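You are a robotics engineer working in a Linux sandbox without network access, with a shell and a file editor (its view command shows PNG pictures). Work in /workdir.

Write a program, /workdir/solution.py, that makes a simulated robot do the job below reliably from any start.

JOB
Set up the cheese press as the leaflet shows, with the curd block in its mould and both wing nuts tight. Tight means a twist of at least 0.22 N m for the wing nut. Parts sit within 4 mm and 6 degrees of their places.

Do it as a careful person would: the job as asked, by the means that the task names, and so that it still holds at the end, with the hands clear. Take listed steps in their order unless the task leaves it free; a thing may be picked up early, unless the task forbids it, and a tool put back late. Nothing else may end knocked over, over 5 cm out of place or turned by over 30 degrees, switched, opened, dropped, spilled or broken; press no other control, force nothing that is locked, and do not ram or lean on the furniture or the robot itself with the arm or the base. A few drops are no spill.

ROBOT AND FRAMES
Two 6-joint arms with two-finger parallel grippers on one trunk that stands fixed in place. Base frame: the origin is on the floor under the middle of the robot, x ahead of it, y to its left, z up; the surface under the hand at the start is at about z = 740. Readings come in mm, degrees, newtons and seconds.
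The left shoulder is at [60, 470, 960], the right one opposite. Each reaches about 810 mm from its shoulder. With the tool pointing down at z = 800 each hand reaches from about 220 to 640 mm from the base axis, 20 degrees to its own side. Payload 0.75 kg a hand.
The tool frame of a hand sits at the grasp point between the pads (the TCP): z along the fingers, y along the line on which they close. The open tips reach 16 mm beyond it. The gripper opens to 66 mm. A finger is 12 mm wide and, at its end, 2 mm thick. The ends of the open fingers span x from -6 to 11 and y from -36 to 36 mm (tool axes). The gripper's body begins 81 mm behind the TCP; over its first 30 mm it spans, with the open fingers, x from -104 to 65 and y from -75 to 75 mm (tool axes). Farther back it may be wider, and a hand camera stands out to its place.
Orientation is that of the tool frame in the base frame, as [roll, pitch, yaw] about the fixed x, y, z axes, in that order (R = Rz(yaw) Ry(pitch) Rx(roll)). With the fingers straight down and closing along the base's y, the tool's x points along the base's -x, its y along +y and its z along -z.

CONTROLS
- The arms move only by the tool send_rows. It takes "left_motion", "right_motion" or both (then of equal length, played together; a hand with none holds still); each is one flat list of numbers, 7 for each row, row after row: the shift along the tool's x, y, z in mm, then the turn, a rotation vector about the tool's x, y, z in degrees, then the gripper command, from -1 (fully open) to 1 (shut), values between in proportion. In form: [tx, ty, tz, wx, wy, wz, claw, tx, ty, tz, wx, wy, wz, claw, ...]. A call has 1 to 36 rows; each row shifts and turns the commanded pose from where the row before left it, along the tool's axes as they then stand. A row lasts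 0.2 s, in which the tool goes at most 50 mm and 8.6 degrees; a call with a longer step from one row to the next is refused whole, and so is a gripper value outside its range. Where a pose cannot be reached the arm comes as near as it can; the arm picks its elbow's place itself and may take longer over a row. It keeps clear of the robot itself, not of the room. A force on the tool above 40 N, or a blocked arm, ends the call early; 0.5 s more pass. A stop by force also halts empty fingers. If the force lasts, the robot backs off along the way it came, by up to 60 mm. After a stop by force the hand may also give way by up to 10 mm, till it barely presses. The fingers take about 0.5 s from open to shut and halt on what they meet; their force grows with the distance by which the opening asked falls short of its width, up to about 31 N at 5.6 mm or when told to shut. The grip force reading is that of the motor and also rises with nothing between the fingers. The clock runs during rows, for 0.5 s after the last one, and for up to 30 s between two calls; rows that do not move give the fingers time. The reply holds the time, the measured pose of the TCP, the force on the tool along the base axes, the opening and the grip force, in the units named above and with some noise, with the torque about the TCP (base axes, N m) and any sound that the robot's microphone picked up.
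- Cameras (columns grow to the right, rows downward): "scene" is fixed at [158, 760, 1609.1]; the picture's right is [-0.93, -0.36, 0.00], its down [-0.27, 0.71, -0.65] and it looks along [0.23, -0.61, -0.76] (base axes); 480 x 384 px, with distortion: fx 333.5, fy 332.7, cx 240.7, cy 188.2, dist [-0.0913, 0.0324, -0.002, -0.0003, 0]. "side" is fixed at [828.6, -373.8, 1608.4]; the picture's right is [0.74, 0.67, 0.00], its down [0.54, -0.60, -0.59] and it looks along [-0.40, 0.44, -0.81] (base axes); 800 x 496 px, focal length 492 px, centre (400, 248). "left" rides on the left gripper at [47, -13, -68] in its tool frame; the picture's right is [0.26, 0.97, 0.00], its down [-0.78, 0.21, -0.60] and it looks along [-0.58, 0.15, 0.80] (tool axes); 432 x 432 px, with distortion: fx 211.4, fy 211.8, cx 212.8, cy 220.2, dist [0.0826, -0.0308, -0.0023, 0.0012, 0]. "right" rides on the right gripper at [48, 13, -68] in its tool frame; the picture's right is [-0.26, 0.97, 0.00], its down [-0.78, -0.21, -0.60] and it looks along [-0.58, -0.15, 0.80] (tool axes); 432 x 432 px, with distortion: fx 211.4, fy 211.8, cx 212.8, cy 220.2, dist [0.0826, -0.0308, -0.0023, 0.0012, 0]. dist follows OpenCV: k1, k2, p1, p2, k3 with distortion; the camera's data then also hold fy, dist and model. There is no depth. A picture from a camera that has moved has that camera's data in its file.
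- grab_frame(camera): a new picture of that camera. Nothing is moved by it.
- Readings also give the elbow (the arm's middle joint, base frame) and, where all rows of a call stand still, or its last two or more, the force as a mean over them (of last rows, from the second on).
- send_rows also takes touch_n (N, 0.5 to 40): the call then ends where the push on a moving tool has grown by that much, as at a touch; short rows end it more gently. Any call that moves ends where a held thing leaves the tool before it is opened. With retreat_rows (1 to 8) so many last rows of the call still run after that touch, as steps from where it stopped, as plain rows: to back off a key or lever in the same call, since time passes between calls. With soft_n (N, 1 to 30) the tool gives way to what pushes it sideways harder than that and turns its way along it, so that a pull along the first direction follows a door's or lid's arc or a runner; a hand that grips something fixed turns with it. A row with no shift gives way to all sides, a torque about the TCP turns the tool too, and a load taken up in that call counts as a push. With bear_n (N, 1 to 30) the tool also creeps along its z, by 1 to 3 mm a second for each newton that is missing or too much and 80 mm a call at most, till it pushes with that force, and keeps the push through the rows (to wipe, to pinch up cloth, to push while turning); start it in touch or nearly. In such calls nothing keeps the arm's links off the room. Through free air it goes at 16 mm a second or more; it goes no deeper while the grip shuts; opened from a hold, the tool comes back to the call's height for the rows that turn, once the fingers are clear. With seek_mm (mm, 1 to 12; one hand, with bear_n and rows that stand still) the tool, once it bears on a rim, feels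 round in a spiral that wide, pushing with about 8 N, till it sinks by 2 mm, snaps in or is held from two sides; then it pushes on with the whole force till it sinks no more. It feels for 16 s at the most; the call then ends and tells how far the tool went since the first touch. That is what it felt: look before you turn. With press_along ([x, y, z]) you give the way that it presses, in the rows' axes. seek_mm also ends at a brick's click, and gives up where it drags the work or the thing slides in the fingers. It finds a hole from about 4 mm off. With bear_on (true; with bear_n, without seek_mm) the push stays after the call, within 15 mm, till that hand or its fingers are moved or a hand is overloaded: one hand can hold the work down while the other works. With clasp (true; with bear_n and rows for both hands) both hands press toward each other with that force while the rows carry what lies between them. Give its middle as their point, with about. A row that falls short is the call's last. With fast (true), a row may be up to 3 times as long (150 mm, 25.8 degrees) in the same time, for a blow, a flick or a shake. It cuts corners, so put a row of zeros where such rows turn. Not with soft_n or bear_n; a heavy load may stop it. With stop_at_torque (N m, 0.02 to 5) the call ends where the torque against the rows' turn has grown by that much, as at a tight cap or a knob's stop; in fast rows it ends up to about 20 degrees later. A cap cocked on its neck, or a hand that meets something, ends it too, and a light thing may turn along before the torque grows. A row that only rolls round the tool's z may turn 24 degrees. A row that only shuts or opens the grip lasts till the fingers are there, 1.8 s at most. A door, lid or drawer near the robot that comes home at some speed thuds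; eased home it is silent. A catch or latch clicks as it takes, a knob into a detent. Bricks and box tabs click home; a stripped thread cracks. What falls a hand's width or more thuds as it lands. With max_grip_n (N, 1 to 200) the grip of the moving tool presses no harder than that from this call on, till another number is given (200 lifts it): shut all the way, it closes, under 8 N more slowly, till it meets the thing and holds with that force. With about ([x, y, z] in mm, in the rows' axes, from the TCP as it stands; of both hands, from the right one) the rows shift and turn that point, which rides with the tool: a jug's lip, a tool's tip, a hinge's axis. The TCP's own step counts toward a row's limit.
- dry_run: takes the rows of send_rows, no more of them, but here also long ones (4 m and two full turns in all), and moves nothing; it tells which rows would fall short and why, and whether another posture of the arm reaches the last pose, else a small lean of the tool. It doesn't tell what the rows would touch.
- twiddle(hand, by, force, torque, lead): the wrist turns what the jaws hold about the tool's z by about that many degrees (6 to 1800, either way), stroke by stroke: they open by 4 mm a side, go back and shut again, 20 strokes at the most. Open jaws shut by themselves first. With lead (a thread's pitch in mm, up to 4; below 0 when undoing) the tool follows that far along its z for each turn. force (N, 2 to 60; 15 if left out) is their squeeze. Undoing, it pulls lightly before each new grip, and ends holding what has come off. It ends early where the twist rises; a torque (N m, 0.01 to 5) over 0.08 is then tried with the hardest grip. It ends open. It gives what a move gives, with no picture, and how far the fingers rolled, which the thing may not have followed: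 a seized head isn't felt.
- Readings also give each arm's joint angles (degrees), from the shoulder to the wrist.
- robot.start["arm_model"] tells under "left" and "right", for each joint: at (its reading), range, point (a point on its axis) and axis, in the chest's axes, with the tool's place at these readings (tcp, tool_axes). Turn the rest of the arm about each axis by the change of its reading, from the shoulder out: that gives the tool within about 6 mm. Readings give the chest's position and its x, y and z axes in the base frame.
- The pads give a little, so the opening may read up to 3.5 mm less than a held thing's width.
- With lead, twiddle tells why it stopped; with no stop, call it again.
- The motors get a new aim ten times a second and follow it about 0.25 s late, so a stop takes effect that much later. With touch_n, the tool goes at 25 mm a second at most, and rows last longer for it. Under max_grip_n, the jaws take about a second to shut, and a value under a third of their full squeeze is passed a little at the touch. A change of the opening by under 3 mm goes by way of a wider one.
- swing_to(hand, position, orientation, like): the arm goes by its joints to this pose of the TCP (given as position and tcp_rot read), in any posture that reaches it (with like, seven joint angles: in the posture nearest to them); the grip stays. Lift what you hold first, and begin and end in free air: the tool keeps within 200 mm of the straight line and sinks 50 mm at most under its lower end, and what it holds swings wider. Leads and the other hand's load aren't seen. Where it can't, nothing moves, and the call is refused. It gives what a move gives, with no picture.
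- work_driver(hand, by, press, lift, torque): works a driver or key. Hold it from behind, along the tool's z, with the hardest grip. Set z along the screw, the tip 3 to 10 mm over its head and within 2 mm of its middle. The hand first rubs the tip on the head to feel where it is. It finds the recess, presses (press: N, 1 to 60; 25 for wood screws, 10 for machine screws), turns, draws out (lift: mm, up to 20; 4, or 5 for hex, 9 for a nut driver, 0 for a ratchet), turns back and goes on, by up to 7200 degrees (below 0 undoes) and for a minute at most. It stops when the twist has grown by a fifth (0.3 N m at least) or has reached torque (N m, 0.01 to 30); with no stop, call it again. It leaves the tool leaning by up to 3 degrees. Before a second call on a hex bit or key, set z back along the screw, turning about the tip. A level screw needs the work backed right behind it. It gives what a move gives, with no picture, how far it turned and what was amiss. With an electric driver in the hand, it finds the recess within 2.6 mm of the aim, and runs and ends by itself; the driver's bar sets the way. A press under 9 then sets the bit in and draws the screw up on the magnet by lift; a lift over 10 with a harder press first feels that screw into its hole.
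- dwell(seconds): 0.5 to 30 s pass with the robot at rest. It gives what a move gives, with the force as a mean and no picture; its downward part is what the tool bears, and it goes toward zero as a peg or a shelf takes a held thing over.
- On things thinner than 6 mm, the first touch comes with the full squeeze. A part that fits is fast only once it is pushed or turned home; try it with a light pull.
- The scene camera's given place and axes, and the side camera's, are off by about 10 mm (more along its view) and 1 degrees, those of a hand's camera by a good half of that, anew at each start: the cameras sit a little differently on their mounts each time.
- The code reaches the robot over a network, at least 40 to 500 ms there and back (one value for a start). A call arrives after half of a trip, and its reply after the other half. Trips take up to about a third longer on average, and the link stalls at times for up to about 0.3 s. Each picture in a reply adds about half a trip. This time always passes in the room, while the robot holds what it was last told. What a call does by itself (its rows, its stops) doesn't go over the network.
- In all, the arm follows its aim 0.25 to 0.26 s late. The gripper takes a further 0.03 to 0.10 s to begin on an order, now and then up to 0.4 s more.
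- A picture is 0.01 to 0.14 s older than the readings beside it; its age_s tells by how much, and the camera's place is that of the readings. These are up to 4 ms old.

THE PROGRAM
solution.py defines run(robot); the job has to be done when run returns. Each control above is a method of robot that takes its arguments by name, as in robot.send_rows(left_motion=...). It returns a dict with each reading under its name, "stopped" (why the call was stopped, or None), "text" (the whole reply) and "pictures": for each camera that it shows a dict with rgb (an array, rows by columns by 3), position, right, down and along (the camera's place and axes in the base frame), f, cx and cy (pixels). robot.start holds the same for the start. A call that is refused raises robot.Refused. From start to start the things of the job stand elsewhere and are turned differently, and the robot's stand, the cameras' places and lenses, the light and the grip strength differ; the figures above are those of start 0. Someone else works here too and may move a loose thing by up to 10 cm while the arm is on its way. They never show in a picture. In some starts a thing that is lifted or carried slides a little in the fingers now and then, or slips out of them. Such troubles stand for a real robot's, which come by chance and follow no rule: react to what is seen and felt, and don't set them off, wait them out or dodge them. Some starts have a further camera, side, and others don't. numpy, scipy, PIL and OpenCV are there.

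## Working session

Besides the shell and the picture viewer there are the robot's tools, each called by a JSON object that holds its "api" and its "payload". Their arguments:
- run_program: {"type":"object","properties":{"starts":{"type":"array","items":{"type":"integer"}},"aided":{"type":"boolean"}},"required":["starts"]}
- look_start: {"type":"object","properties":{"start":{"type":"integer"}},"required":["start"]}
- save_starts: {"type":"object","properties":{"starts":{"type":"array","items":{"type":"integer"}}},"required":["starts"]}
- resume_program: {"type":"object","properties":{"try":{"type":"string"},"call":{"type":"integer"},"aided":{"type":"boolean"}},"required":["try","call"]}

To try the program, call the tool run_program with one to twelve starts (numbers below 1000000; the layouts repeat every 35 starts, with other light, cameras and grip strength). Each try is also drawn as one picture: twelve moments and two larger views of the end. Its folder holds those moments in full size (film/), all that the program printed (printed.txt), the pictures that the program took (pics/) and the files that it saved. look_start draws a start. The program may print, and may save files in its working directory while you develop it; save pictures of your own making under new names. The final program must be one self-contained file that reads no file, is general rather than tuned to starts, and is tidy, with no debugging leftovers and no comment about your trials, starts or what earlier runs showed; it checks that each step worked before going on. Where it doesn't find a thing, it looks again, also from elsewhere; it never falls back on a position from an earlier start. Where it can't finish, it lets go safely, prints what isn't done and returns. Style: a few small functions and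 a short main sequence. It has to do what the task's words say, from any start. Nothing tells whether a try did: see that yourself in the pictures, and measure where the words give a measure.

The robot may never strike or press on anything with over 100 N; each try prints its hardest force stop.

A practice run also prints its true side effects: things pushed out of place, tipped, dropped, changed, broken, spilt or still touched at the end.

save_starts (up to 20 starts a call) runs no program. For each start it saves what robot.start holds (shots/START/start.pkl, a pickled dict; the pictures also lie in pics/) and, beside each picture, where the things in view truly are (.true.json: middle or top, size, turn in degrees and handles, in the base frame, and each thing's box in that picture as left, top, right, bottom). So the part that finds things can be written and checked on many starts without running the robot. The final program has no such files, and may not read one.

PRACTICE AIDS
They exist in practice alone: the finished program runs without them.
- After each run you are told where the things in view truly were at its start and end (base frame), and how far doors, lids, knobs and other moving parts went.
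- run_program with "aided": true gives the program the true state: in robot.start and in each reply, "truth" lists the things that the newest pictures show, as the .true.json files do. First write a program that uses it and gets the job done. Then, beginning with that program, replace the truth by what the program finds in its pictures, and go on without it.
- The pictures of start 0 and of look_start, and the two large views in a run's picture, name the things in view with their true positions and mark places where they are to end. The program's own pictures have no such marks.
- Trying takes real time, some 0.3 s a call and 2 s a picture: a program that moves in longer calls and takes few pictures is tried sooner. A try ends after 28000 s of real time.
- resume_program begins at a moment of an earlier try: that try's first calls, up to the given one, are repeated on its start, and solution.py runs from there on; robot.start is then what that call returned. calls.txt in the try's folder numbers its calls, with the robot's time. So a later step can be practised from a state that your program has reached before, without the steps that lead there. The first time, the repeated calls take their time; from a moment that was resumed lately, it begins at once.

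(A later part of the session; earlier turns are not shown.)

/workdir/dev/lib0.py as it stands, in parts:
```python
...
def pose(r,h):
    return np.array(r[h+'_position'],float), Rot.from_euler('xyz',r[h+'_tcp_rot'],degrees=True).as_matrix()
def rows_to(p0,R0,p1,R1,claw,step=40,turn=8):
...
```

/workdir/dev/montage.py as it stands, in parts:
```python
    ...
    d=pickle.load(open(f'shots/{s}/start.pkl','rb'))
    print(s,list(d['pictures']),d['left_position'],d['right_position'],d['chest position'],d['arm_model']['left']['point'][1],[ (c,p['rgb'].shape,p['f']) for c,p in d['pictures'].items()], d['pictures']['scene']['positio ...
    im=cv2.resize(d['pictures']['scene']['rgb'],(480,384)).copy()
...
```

View /workdir/view/a.png

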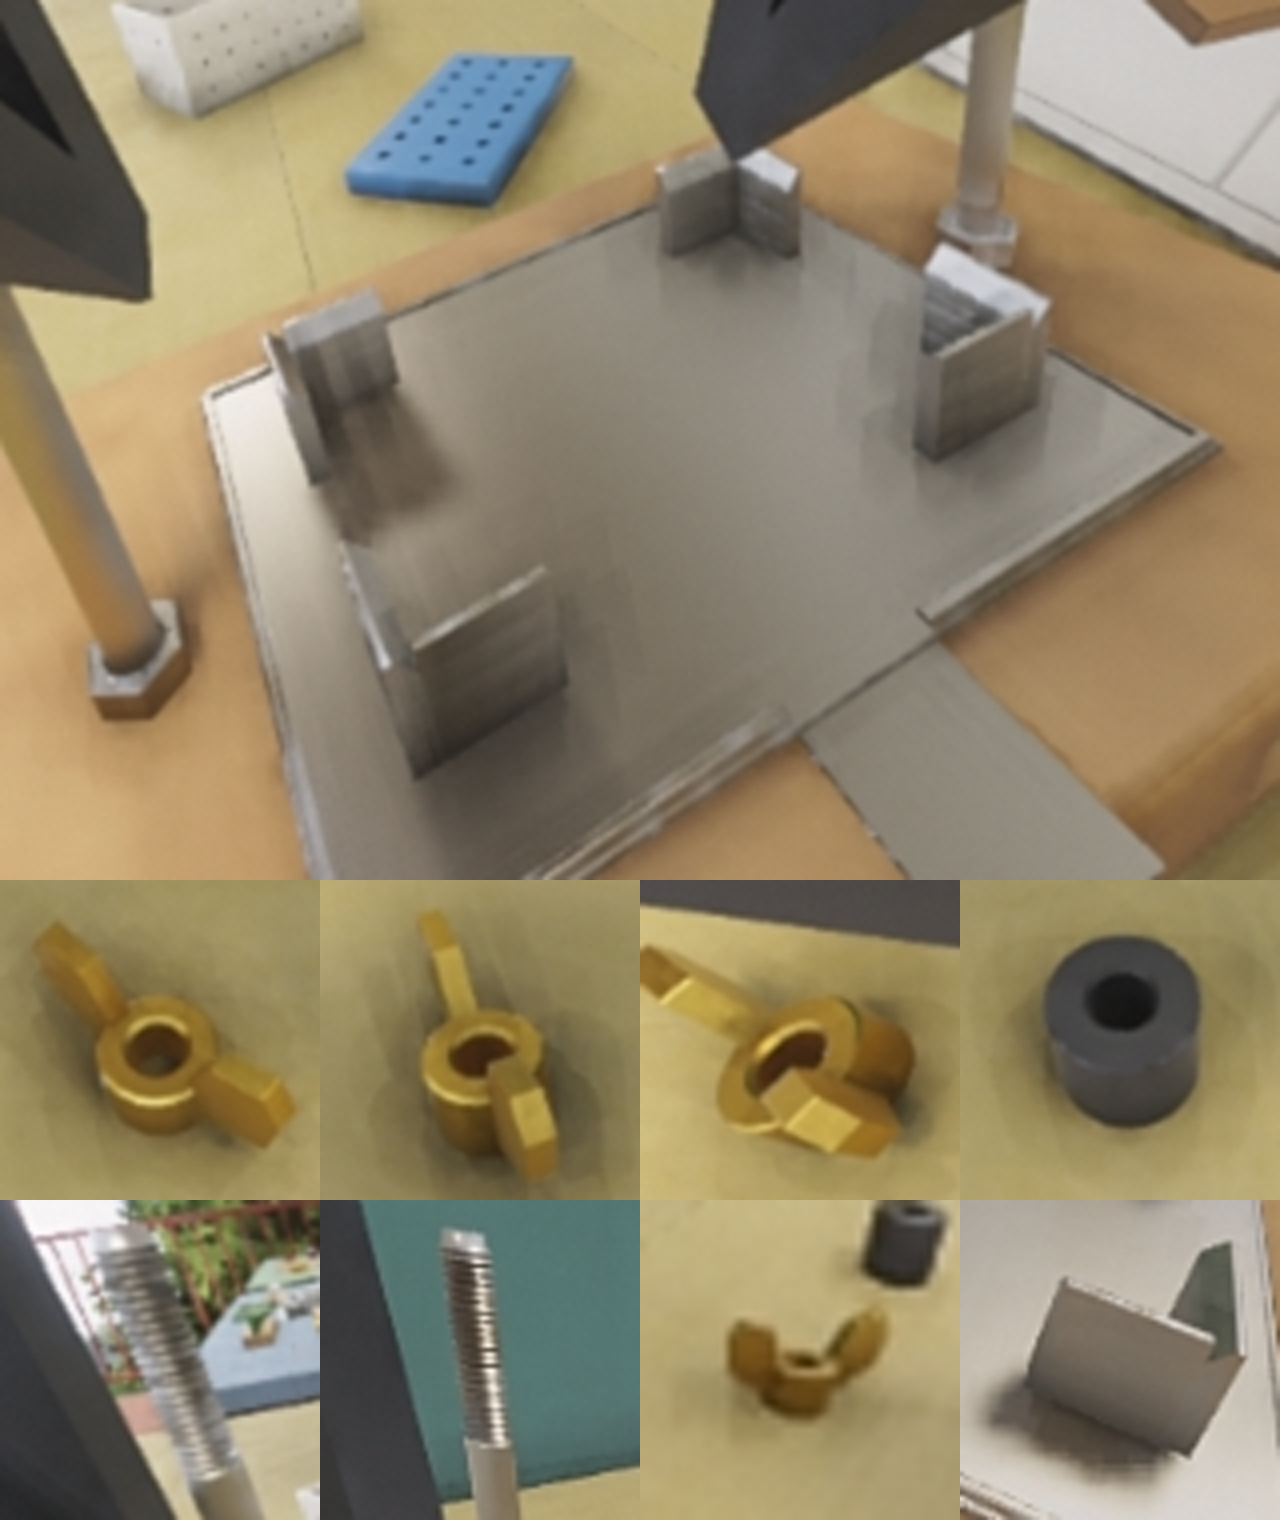

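```bash
cd /workdir; cat > dev/vis0.py <<'E'
import numpy as np, cv2, pickle
from scipy.spatial import ConvexHull
from scipy.spatial.transform import Rotation as Rot
from scipy.ndimage import map_coordinates
inv=np.linalg.inv
def frame(p=(0,0,0),yaw=0.,R=None):
    T=np.eye(4); T[:3,3]=p; T[:3,:3]=Rot.from_euler('z',yaw,degrees=True).as_matrix() if R is None else R; return T
def twist(x): return frame(x[:3],R=Rot.from_rotvec(x[3:],degrees=True).as_matrix())
def untwist(T): return np.r_[T[:3,3],Rot.from_matrix(T[:3,:3]).as_rotvec(degrees=True)]
def apply(T,P): return np.asarray(P)@T[:3,:3].T+T[:3,3]
def box(lx,ly,z0,z1,x=0,y=0): return np.array([[x+a*lx/2,y+b*ly/2,z] for z in (z0,z1) for a,b in ((-1,-1),(1,-1),(1,1),(-1,1))],float)
def ring(d,z,x=0,y=0,n=24):
    a=np.arange(n)*2*np.pi/n; return np.c_[x+d/2*np.cos(a),y+d/2*np.sin(a),np.full(n,z)]
def cyl(d,z0,z1,x=0,y=0,n=24,d1=None): return np.r_[ring(d,z0,x,y,n),ring(d1 or d,z1,x,y,n)]
class Shape:
    def __init__(s,solids,lines=(),step=3.,blank=()):
        s.planes=[];E=[]
        for k,pts in enumerate(list(solids)+list(blank)):
            h=ConvexHull(pts); s.planes.append(np.unique(h.equations.round(6),axis=0))
            if k>=len(solids): continue
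            for i,tri in enumerate(h.simplices):
                for j in h.neighbors[i]:
                    n1,n2=h.equations[i,:3],h.equations[j,:3]
                    if j>i and n1@n2<.9999:
                        a,b=np.intersect1d(tri,h.simplices[j]); E.append((pts[a],pts[b],n1,n2))
        for L in lines:
            for a,b in zip(L,np.roll(L,1,0)): E.append((a,b,(0,0,1),(0,0,-1)))
        S=[]
        for a,b,n1,n2 in E:
            l=np.linalg.norm(b-a); n=max(1,round(l/step))
            S+=[(a+(b-a)*(i+.5)/n,(b-a)/l,n1,n2) for i in range(n)]
        s.P,s.D,s.N1,s.N2=np.array(S,float).transpose(1,0,2)
        s.crease=(s.N1*s.N2).sum(1)<.8
    def hides(s,P,eye):
        hid=np.zeros(len(P),bool)
        for pl in s.planes:
            a=P@pl[:,:3].T+pl[:,3]+.15; b=pl[:,:3]@eye+pl[:,3]+.15
            t=a/np.where(abs(a-b)<1e-9,1e-9,a-b)
            hid|=~((a>0)&(b>0)).any(1)&(np.where(a>0,t,0).max(1)<np.where(b>0,t,1).min(1))
        return hid
    def outline(s,eye):
        f1=((eye-s.P)*s.N1).sum(1)>0; f2=((eye-s.P)*s.N2).sum(1)>0
        i=np.flatnonzero((f1^f2)|(f1&f2&s.crease))
        return i[~s.hides(s.P[i],eye)]
class View:
    def __init__(s,pic):
        s.pic=pic; s.rgb=pic['rgb']; s.T=frame(pic['position'],R=Rot.from_matrix(np.c_[pic['right'],pic['down'],pic['along']]).as_matrix())
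        s.f=np.array([pic['f'],pic.get('fy',pic['f'])]); s.c=np.array([pic['cx'],pic['cy']]); s.k=np.array(pic.get('dist',np.zeros(5)),float)
        l=np.log(cv2.GaussianBlur(s.rgb.astype(np.float32),(0,0),.7)+12)
        s.feat=np.dstack([l.mean(2)*.7,(l[...,0]-l[...,1])*2.5,(l[...,:2].mean(2)-l[...,2])*1.5])
        s.dark=cv2.dilate((cv2.morphologyEx((s.rgb.max(2)<115).astype(np.uint8)&(np.ptp(s.rgb,axis=2)<28).astype(np.uint8),cv2.MORPH_OPEN,np.ones((9,9)))),np.ones((7,7)))
    def px(s,Pc):
        x,y=(Pc[:,:2]/np.maximum(Pc[:,2:],1)).T; r=np.minimum(x*x+y*y,3); k1,k2,p1,p2,k3=s.k
        g=1+r*(k1+r*(k2+r*k3))
        return np.c_[x*g+2*p1*x*y+p2*(r+2*x*x),y*g+p1*(r+2*y*y)+2*p2*x*y]*s.f+s.c+OFF
    def rays(s,uv):
        K=np.array([[s.f[0],0,s.c[0]+OFF],[0,s.f[1],s.c[1]+OFF],[0,0,1]])
        return np.c_[cv2.undistortPoints(np.array(uv,float).reshape(-1,1,2),K,s.k)[:,0],np.ones(len(uv))]
    def inside(s,uv,m=3): return (uv>m).all(1)&(uv<np.array(s.rgb.shape[1::-1])-1-m).all(1)
    def sample(s,uv): return cv2.remap(s.feat,uv.astype(np.float32),None,cv2.INTER_CUBIC,borderMode=cv2.BORDER_REPLICATE)
OFF=0.
def points(v,shape,T,usedark=True):
    i=shape.outline(inv(T)[:3,3]); uv=v.px(apply(T,shape.P[i]))
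    ok=v.inside(uv)&(apply(T,shape.P[i])[:,2]>10)
    i,uv=i[ok],uv[ok]
    if usedark:
        ok=v.dark[uv[:,1].round().astype(int),uv[:,0].round().astype(int)]==0; i,uv=i[ok],uv[ok]
    d=v.px(apply(T,shape.P[i]+.1*shape.D[i]))-uv
    n=d[:,::-1]*[1,-1]/np.linalg.norm(d,axis=1,keepdims=True)
    return i,uv,n
def edges(v,uv,n,L):
    t=np.arange(-L-1,L+1.01,.5); F=v.sample(uv[:,None]+t[None,:,None]*n[:,None])
    g=np.linalg.norm(F[:,2:]-F[:,:-2],axis=2); t=t[1:-1]
    peak=(g[:,1:-1]>=g[:,2:])&(g[:,1:-1]>g[:,:-2])
    sc=peak*np.sqrt(g[:,1:-1])*np.exp(-(t[1:-1]/L)**2)
    j=sc.argmax(1)+1; r=np.arange(len(j)); a,b,c=g[r,j-1],g[r,j],g[r,j+1]
    return t[j]+.25*np.clip((a-c)/np.minimum(a-2*b+c,-1e-6),-1,1), np.clip(b/.12,0,1)**2*(sc.max(1)>0)
def fit(v,shape,T,sig=(30,30,30,10,10,10),Ls=(12,8,6,4,3,2,2),usedark=True):
    T0=T;W=np.diag(1/np.array(sig,float)**2)
    for L in Ls:
        i,uv,n=points(v,shape,T,usedark); off,w=edges(v,uv,n,L); goal=uv+off[:,None]*n
        for it in range(4):
            uv=v.px(apply(T,shape.P[i])); r=((goal-uv)*n).sum(1)
            J=np.array([((v.px(apply(T@twist(e*.01),shape.P[i]))-uv)*n).sum(1)/.01 for e in np.eye(6)]).T
            ww=w/(1+(r/(.25*L))**2)/(.5*L)**2
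            H=J.T@(J*ww[:,None])
            T=T@twist(np.linalg.solve(H+W,J.T@(ww*r)-W@untwist(inv(T0)@T)))
    return T,(w*(abs(r)<1)).sum()/len(r),inv(H+W)
def draw(v,items,s=3,rot=True):
    im=cv2.resize(v.rgb[...,::-1],None,fx=s,fy=s,interpolation=cv2.INTER_CUBIC)
    for shape,T,col in items:
        i,uv,n=points(v,shape,T,False)
        for u in uv: cv2.circle(im,tuple((((u+.5)*s-.5)*8).round().astype(int).tolist()),6,col,-1,cv2.LINE_AA,3)
    return cv2.rotate(im,cv2.ROTATE_180) if rot else im
def shots(run):
    out=[]
    for e in pickle.load(open(f'/workdir/runs/{run}/log.pkl','rb')):
        if 'hand' in e: out.append((View(e['pictures'][e['hand']]),e))
    return out
E
cat > dev/t1.py <<'E'
import sys; sys.path.insert(0,'dev')
from vis0 import *
S=shots('004_start0')
print(S[11][1]['truth'][0], S[11][1]['taken'])
base=Shape([box(250,150,0,28),box(144,98,28,31),cyl(8,28,175,90),cyl(8,28,175,-90)])
W=frame((501,44,740),8)
ims=[]
for k in (11,13,15,23,24,25):
    v,e=S[k]; T0=inv(v.T)@W
    T,q,C=fit(v,base,T0,Ls=(20,16,12,8,6,4,3))
    ims.append(draw(v,[(base,T0,(0,0,255)),(base,T,(0,255,0))],1.5)); print(q,untwist(inv(v.T)@W@inv(T)).round(1))
cv2.imwrite('view/a.png',np.vstack([np.hstack(ims[:3]),np.hstack(ims[3:])]))
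E
python3 dev/t1.py
```

```text
{'name': 'press base', 'centre': [501.0, 44.0, 827.0], 'size': [250.0, 150.0, 175.0], 'yaw': 8.0, 'tilt': 0, 'foot_top_z': [740.0, 915.0]} 
0.456734 [-3.  -9.2 -5.2 -1.3  3.   5.5]
0.35272574 [ 8.6  9.9  2.1  0.6 -2.7  1.8]
0.31126082 [ -4.6 -16.1  -3.2  -4.3   0.9   3. ]
0.4627462 [-11.9   3.3   3.7  -0.4   2.2  -3.8]
0.43295684 [-7.   2.5  4.4 -0.9  2.2 -4.1]
0.46175167 [-9.4  3.1  4.1 -1.6  1.4 -4. ]
```

View /workdir/view/a.png

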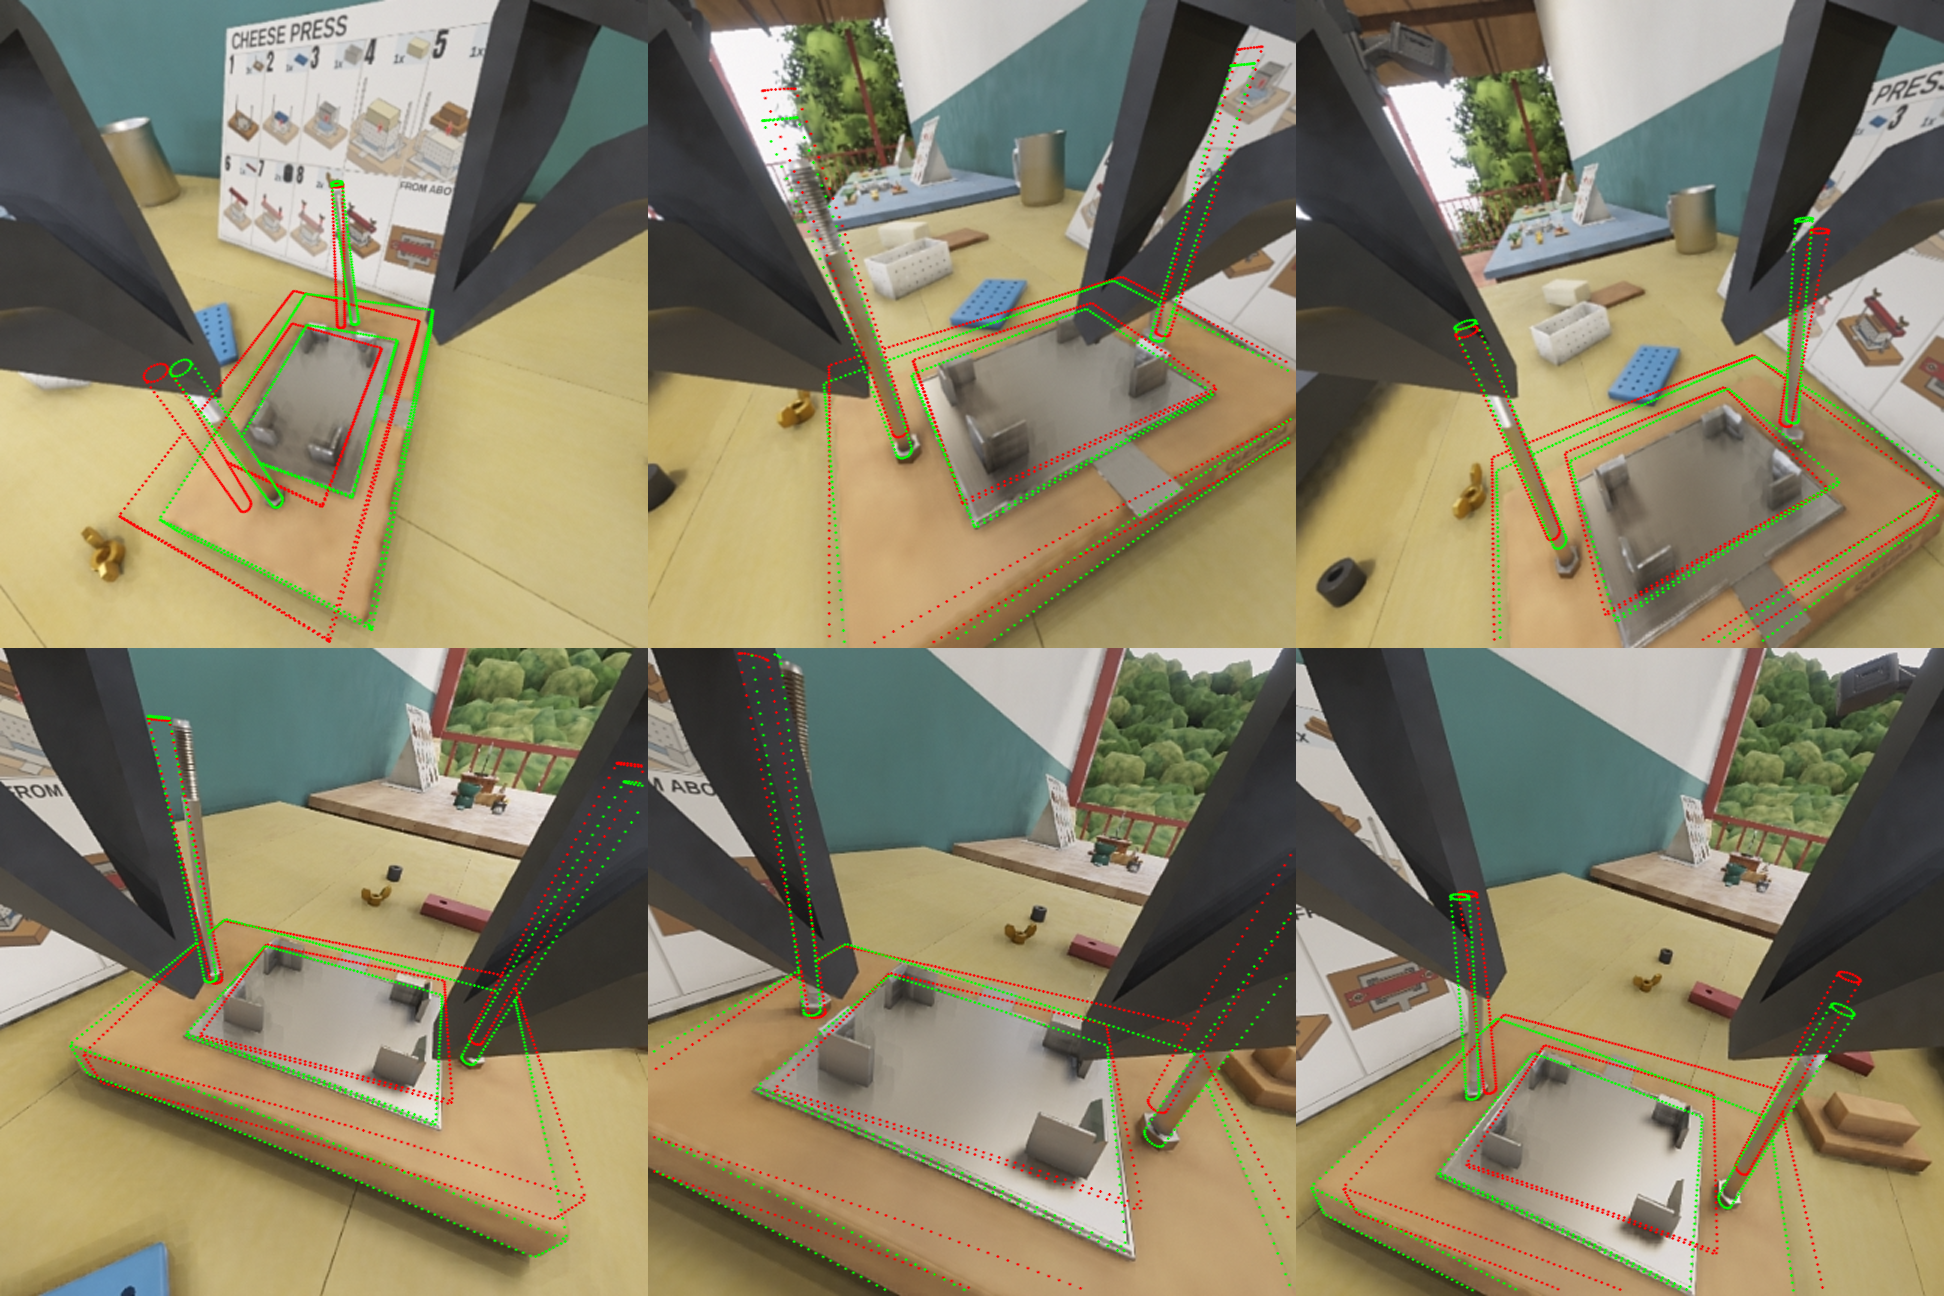

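```bash
cd /workdir; cat >> dev/vis0.py <<'E'
from scipy.spatial import cKDTree
def search(v,shape,T,span=24,step=4,yaws=(-6,-3,0,3,6),top=4,usedark=True):
    i,uv,n=points(v,shape,T,usedark); sel=slice(None,None,max(1,len(i)//150)); i,n=i[sel],n[sel]
    f=cv2.GaussianBlur(v.feat,(0,0),1.5); gx,gy=cv2.Sobel(f,-1,1,0)/8,cv2.Sobel(f,-1,0,1)/8
    out=[]
    for a in yaws:
        for x in np.arange(-span,span+1,step):
            for y in np.arange(-span,span+1,step):
                C=T@frame((x,y,0),a); uv=v.px(apply(C,shape.P[i])); u,w=np.clip(uv.round().astype(int),0,431).T
                g=np.linalg.norm(gx[w,u]*n[:,:1]+gy[w,u]*n[:,1:],axis=1)*(1-v.dark[w,u])*v.inside(uv)
                out.append((np.minimum(g,.05).mean(),C))
    out.sort(key=lambda t:-t[0]); return [c for _,c in out[:top]]
def acquire(v,shape,T,**k):
    return max((fit(v,shape,C,sig=(10,10,10,3,3,3),Ls=(8,6,4,3,2,2)) for C in search(v,shape,T,**k)),key=lambda r:r[1])
def geometry(make,p,views,Ts,Ls=(6,4,4,3,3,2,2),sig=2.,usedark=True,psig=(20,20,20,5,5,5)):
    keys=list(p); p0=dict(p); p=dict(p); Ts=list(Ts); T0=list(Ts); m=len(keys)
    for L in Ls:
        sh=make(**p); dP=[]
        for k in keys:
            s2=make(**{**p,k:p[k]+.003}); j=cKDTree(s2.P).query(sh.P)[1]; d=(s2.P[j]-sh.P)/.003; d[np.linalg.norm(d,axis=1)>5]=0; dP.append(d)
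        N=m+6*len(views); H=np.zeros((N,N)); g=np.zeros(N)
        H[:m,:m]=np.eye(m)/sig**2; g[:m]=[(p0[k]-p[k])/sig**2 for k in keys]; qs=[]
        for a,(v,T) in enumerate(zip(views,Ts)):
            i,uv,n=points(v,sh,T,usedark); r,w=edges(v,uv,n,L); J=np.zeros((len(i),N))
            for b in range(m): J[:,b]=((v.px(apply(T,sh.P[i]+.01*dP[b][i]))-uv)*n).sum(1)/.01
            for b,e in enumerate(np.eye(6)): J[:,m+6*a+b]=((v.px(apply(T@twist(e*.01),sh.P[i]))-uv)*n).sum(1)/.01
            ww=w/(1+(r/(.3*L))**2); H+=J.T@(J*ww[:,None]); g+=J.T@(ww*r); qs.append((w*(abs(r)<1)).mean())
            s=slice(m+6*a,m+6*a+6); W=np.diag(1/np.array(psig,float)**2); H[s,s]+=W; g[s]-=W@untwist(inv(T0[a])@T)
        x=np.linalg.solve(H,g)
        for b,k in enumerate(keys): p[k]+=x[b]
        Ts=[T@twist(x[m+6*a:m+6*a+6]) for a,T in enumerate(Ts)]
    sd=np.sqrt(np.diag(inv(H))[:m])
    print({k:f'{p[k]:.2f}+-{s:.2f}' for k,s in zip(keys,sd)},np.round(qs,2))
    return p,Ts
E
cat > dev/t1.py <<'E'
import sys; sys.path.insert(0,'dev')
from vis0 import *
S=shots('004_start0')
def make(h,tx,ty,th,rx,rd,gx,gy,gl,gh,gt,top,nd,nh):
    G=[box(gl,gt,h+th,gh,a*(gx+gt-gl/2),b*(gy+gt/2)) for a in (1,-1) for b in (1,-1)]+[box(gt,gl,h+th,gh,a*(gx+gt/2),b*(gy+gt-gl/2)) for a in (1,-1) for b in (1,-1)]
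    return Shape([box(250,150,0,h),box(tx,ty,h,h+th),cyl(rd,h,top,rx),cyl(rd,h,top,-rx),cyl(nd,h,h+nh,rx,n=6),cyl(nd,h,h+nh,-rx,n=6)]+G,step=2.5)
p=dict(h=28,tx=146,ty=100,th=2.5,rx=90,rd=8,gx=53,gy=30,gl=20,gh=52,gt=4,top=175,nd=15,nh=6)
W=frame((501,44,740),8)
ks=(11,12,13,14,15,22,23,24,25)
V=[S[k][0] for k in ks]; sh=make(**p)
Ts=[acquire(v,sh,inv(v.T)@W,top=8)[0] for v in V]
for it in range(2):
    p,Ts=geometry(make,p,V,Ts,Ls=(8,6,6,4,4,3,3,2,2),sig=1)
sh=make(**p)
for v,T in zip(V,Ts): print(untwist(W@inv(T)@inv(v.T)@frame(v.T[:3,3])).round(1)-np.r_[v.T[:3,3],0,0,0].round(1))
ims=[draw(v,[(sh,T,(0,255,0))],1.5) for v,T in zip(V,Ts)]
cv2.imwrite('view/a.png',np.vstack([np.hstack(ims[:3]),np.hstack(ims[3:6]),np.hstack(ims[6:])]))
pickle.dump((p,Ts),open('dev/basefit.pkl','wb'))
E
time python3 dev/t1.py
```

```text
{'h': '27.18+-0.21', 'tx': '145.64+-0.12', 'ty': '102.62+-0.10', 'th': '1.07+-0.10', 'rx': '88.81+-0.06', 'rd': '7.56+-0.06', 'gx': '56.82+-0.08', 'gy': '34.73+-0.08', 'gl': '22.50+-0.12', 'gh': '52.08+-0.21', 'gt': '0.27+-0.08', 'top': '176.71+-0.34', 'nd': '14.34+-0.16', 'nh': '5.55+-0.19'} [0.52 0.52 0.55 0.32 0.6  0.68 0.63 0.63 0.65]
{'h': '27.35+-0.22', 'tx': '145.72+-0.12', 'ty': '103.07+-0.11', 'th': '0.94+-0.09', 'rx': '88.88+-0.06', 'rd': '7.58+-0.06', 'gx': '57.10+-0.08', 'gy': '34.85+-0.08', 'gl': '22.59+-0.12', 'gh': '52.00+-0.21', 'gt': '0.05+-0.08', 'top': '178.91+-0.35', 'nd': '14.20+-0.16', 'nh': '5.29+-0.20'} [0.52 0.52 0.58 0.31 0.61 0.68 0.63 0.65 0.65]
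[ -7.6 -11.1  -4.1   5.9   1.8  -1.2]
[-6.5 -8.2 -2.9  5.2  2.1 -2.2]
[-1.4 -9.4  0.3  5.4  2.2 -3. ]
[-6.9  8.7  4.7 -2.2 -0.2 -3.3]
[-1.2 -9.9  2.4  5.6  2.2 -2.2]
[-2.8 -0.1 -8.7 -3.7  2.3  2.9]
[-2.2 -1.  -6.  -3.5  2.9  3.3]
[-0.6 -2.2 -4.8 -3.4  2.8  3.5]
[-1.1 -1.3 -3.  -3.6  2.9  2.7]
real	0m18.682s
user	0m21.934s
sys	0m0.240s
```

View /workdir/view/a.png

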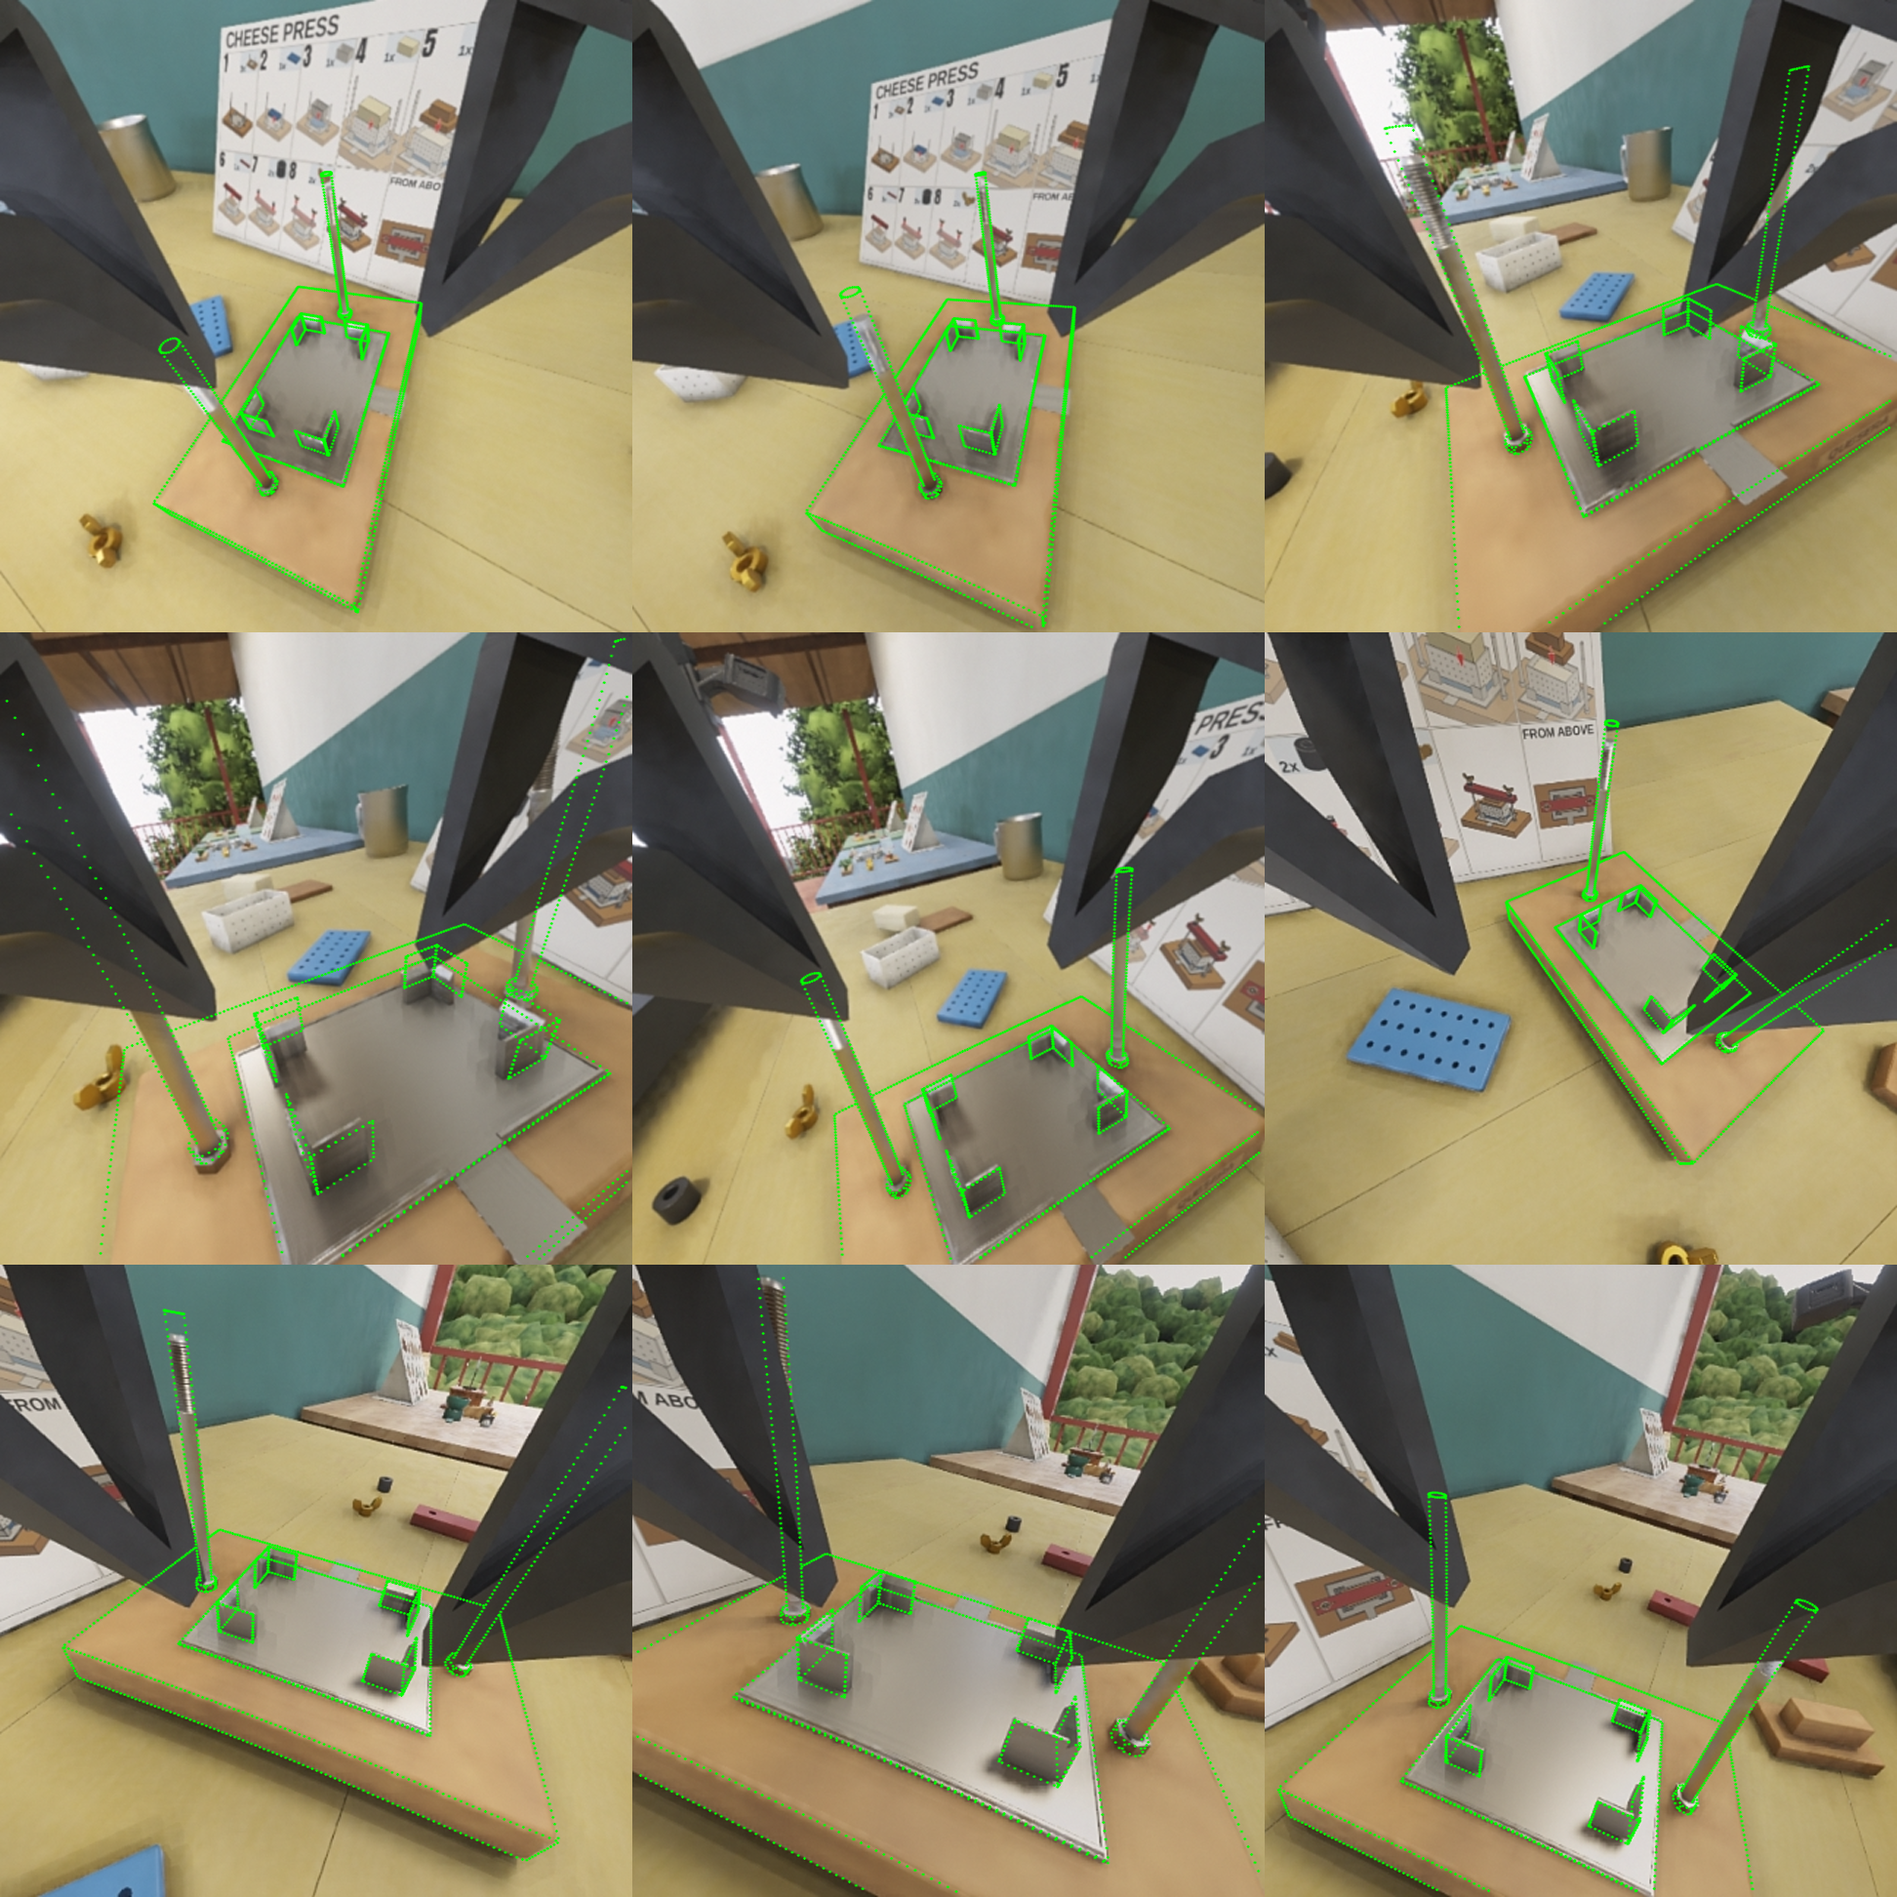

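```bash
cd /workdir; cat >> dev/vis0.py <<'E'
def rbox(lx,ly,z0,z1,c,x=0,y=0):
    return np.r_[box(lx-2*c,ly-2*c,z0,z1,x,y),box(lx,ly-2*c,z0+c,z1-c,x,y),box(lx-2*c,ly,z0+c,z1-c,x,y)]
def mosaic(ims,n,f='/workdir/view/a.png'):
    ims=list(ims)
    while len(ims)%n: ims.append(ims[0]*0)
    cv2.imwrite(f,np.vstack([np.hstack(ims[i:i+n]) for i in range(0,len(ims),n)]))
def zoom(v,items,size=400,margin=10):
    uv=np.vstack([points(v,s,T,False)[1] for s,T,c in items]); c=(uv.min(0)+uv.max(0))/2; r=np.ptp(uv,axis=0).max()/2+margin; s=size/2/r
    M=np.array([[-s,0,size/2+s*c[0]],[0,-s,size/2+s*c[1]]])
    im=cv2.warpAffine(v.rgb[...,::-1].copy(),M,(size,size),flags=cv2.INTER_CUBIC)
    for shape,T,col in items:
        for u in points(v,shape,T,False)[1]: cv2.circle(im,tuple(((M@np.r_[u,1])*8).round().astype(int).tolist()),6,col,-1,cv2.LINE_AA,3)
    return im
E
cat > dev/t1.py <<'E'
import sys; sys.path.insert(0,'dev')
from vis0 import *
S=shots('004_start0')
def make(h,c,tx,ty,th,rx,rd,gx,gy,gl,gm,gh,gc,top,nd,nh,gt):
    z=h+1.5
    G=[]
    for a in (1,-1):
        for b in (1,-1):
            pr=[(0,z),(-gt,z),(-gt,gh-gc),(-.7,gh),(0,gh)]
            G.append(np.array([(a*x,b*(gy+u),w) for u,w in pr for x in (gx,gx-gl)]))
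            G.append(np.array([(a*(gx+u),b*y,w) for u,w in pr for y in (gy,gy-gm)]))
    return Shape([rbox(250,150,0,h,c),box(tx,ty,h,h+th),cyl(rd,h,top,rx),cyl(rd,h,top,-rx),cyl(nd,h,h+nh,rx,n=6),cyl(nd,h,h+nh,-rx,n=6)]+G,step=2.5)
p=dict(h=30,c=2.5,tx=146,ty=103,th=2.5,rx=89,rd=8,gx=57,gy=34,gl=22,gm=22,gh=55,gc=5,top=174,nd=15,nh=6,gt=4)
W=frame((501,44,740),8)
ks=(11,12,13,14,15,22,23,24,25)
V=[S[k][0] for k in ks]; sh=make(**p)
_,Ts=pickle.load(open('dev/basefit.pkl','rb'))
Ts[3]=inv(V[3].T)@V[2].T@Ts[2]
Ts=[T@frame((0,0,-3)) for T in Ts]
Ts[3]=acquire(V[3],sh,Ts[3],span=8,step=2,yaws=(-1,0,1))[0]
for it in range(2):
    p,Ts=geometry(make,p,V,Ts,Ls=(6,6,4,4,3,3,2,2),sig=.5)
sh=make(**p)
for v,T in zip(V,Ts): print(untwist(W@inv(T)@inv(v.T)@frame(v.T[:3,3])).round(1)-np.r_[v.T[:3,3],0,0,0].round(1))
mosaic([draw(V[k],[(sh,Ts[k],(0,255,0))],2.2)[150:] for k in (2,3,6,7)],2)
pickle.dump((p,Ts),open('dev/basefit2.pkl','wb'))
E
time python3 dev/t1.py
```

```text
{'h': '29.32+-0.16', 'c': '1.37+-0.07', 'tx': '145.12+-0.11', 'ty': '103.29+-0.09', 'th': '1.03+-0.08', 'rx': '88.61+-0.06', 'rd': '7.60+-0.05', 'gx': '57.31+-0.06', 'gy': '34.82+-0.06', 'gl': '22.92+-0.11', 'gm': '19.34+-0.15', 'gh': '53.65+-0.16', 'gc': '5.09+-0.40', 'top': '172.74+-0.21', 'nd': '14.89+-0.15', 'nh': '5.78+-0.16', 'gt': '3.36+-0.12'} [0.5  0.52 0.55 0.59 0.56 0.61 0.64 0.65 0.66]
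{'h': '28.83+-0.16', 'c': '1.38+-0.07', 'tx': '145.03+-0.11', 'ty': '103.12+-0.09', 'th': '0.91+-0.08', 'rx': '88.54+-0.06', 'rd': '7.59+-0.05', 'gx': '57.28+-0.05', 'gy': '34.76+-0.06', 'gl': '22.98+-0.11', 'gm': '19.02+-0.15', 'gh': '53.16+-0.16', 'gc': '5.12+-0.40', 'top': '172.02+-0.20', 'nd': '14.83+-0.14', 'nh': '5.74+-0.16', 'gt': '3.42+-0.12'} [0.49 0.52 0.55 0.6  0.55 0.62 0.64 0.66 0.67]
[-5.9 -9.9 -1.6  5.6  2.2 -1.2]
[-5.  -7.6  0.   5.1  2.5 -2.2]
[-1.2 -8.8  1.4  5.3  2.2 -3. ]
[-0.2 -9.1  2.   5.5  2.2 -3. ]
[-1.2 -9.2  2.9  5.5  2.1 -2.1]
[-1.3 -1.2 -6.9 -3.4  2.6  2.8]
[-1.9 -2.  -5.  -3.3  2.9  3.4]
[-0.7 -2.8 -3.5 -3.2  2.8  3.5]
[-1.4 -2.8 -2.3 -3.4  2.9  2.8]
real	0m17.731s
user	0m21.109s
sys	0m0.196s
```

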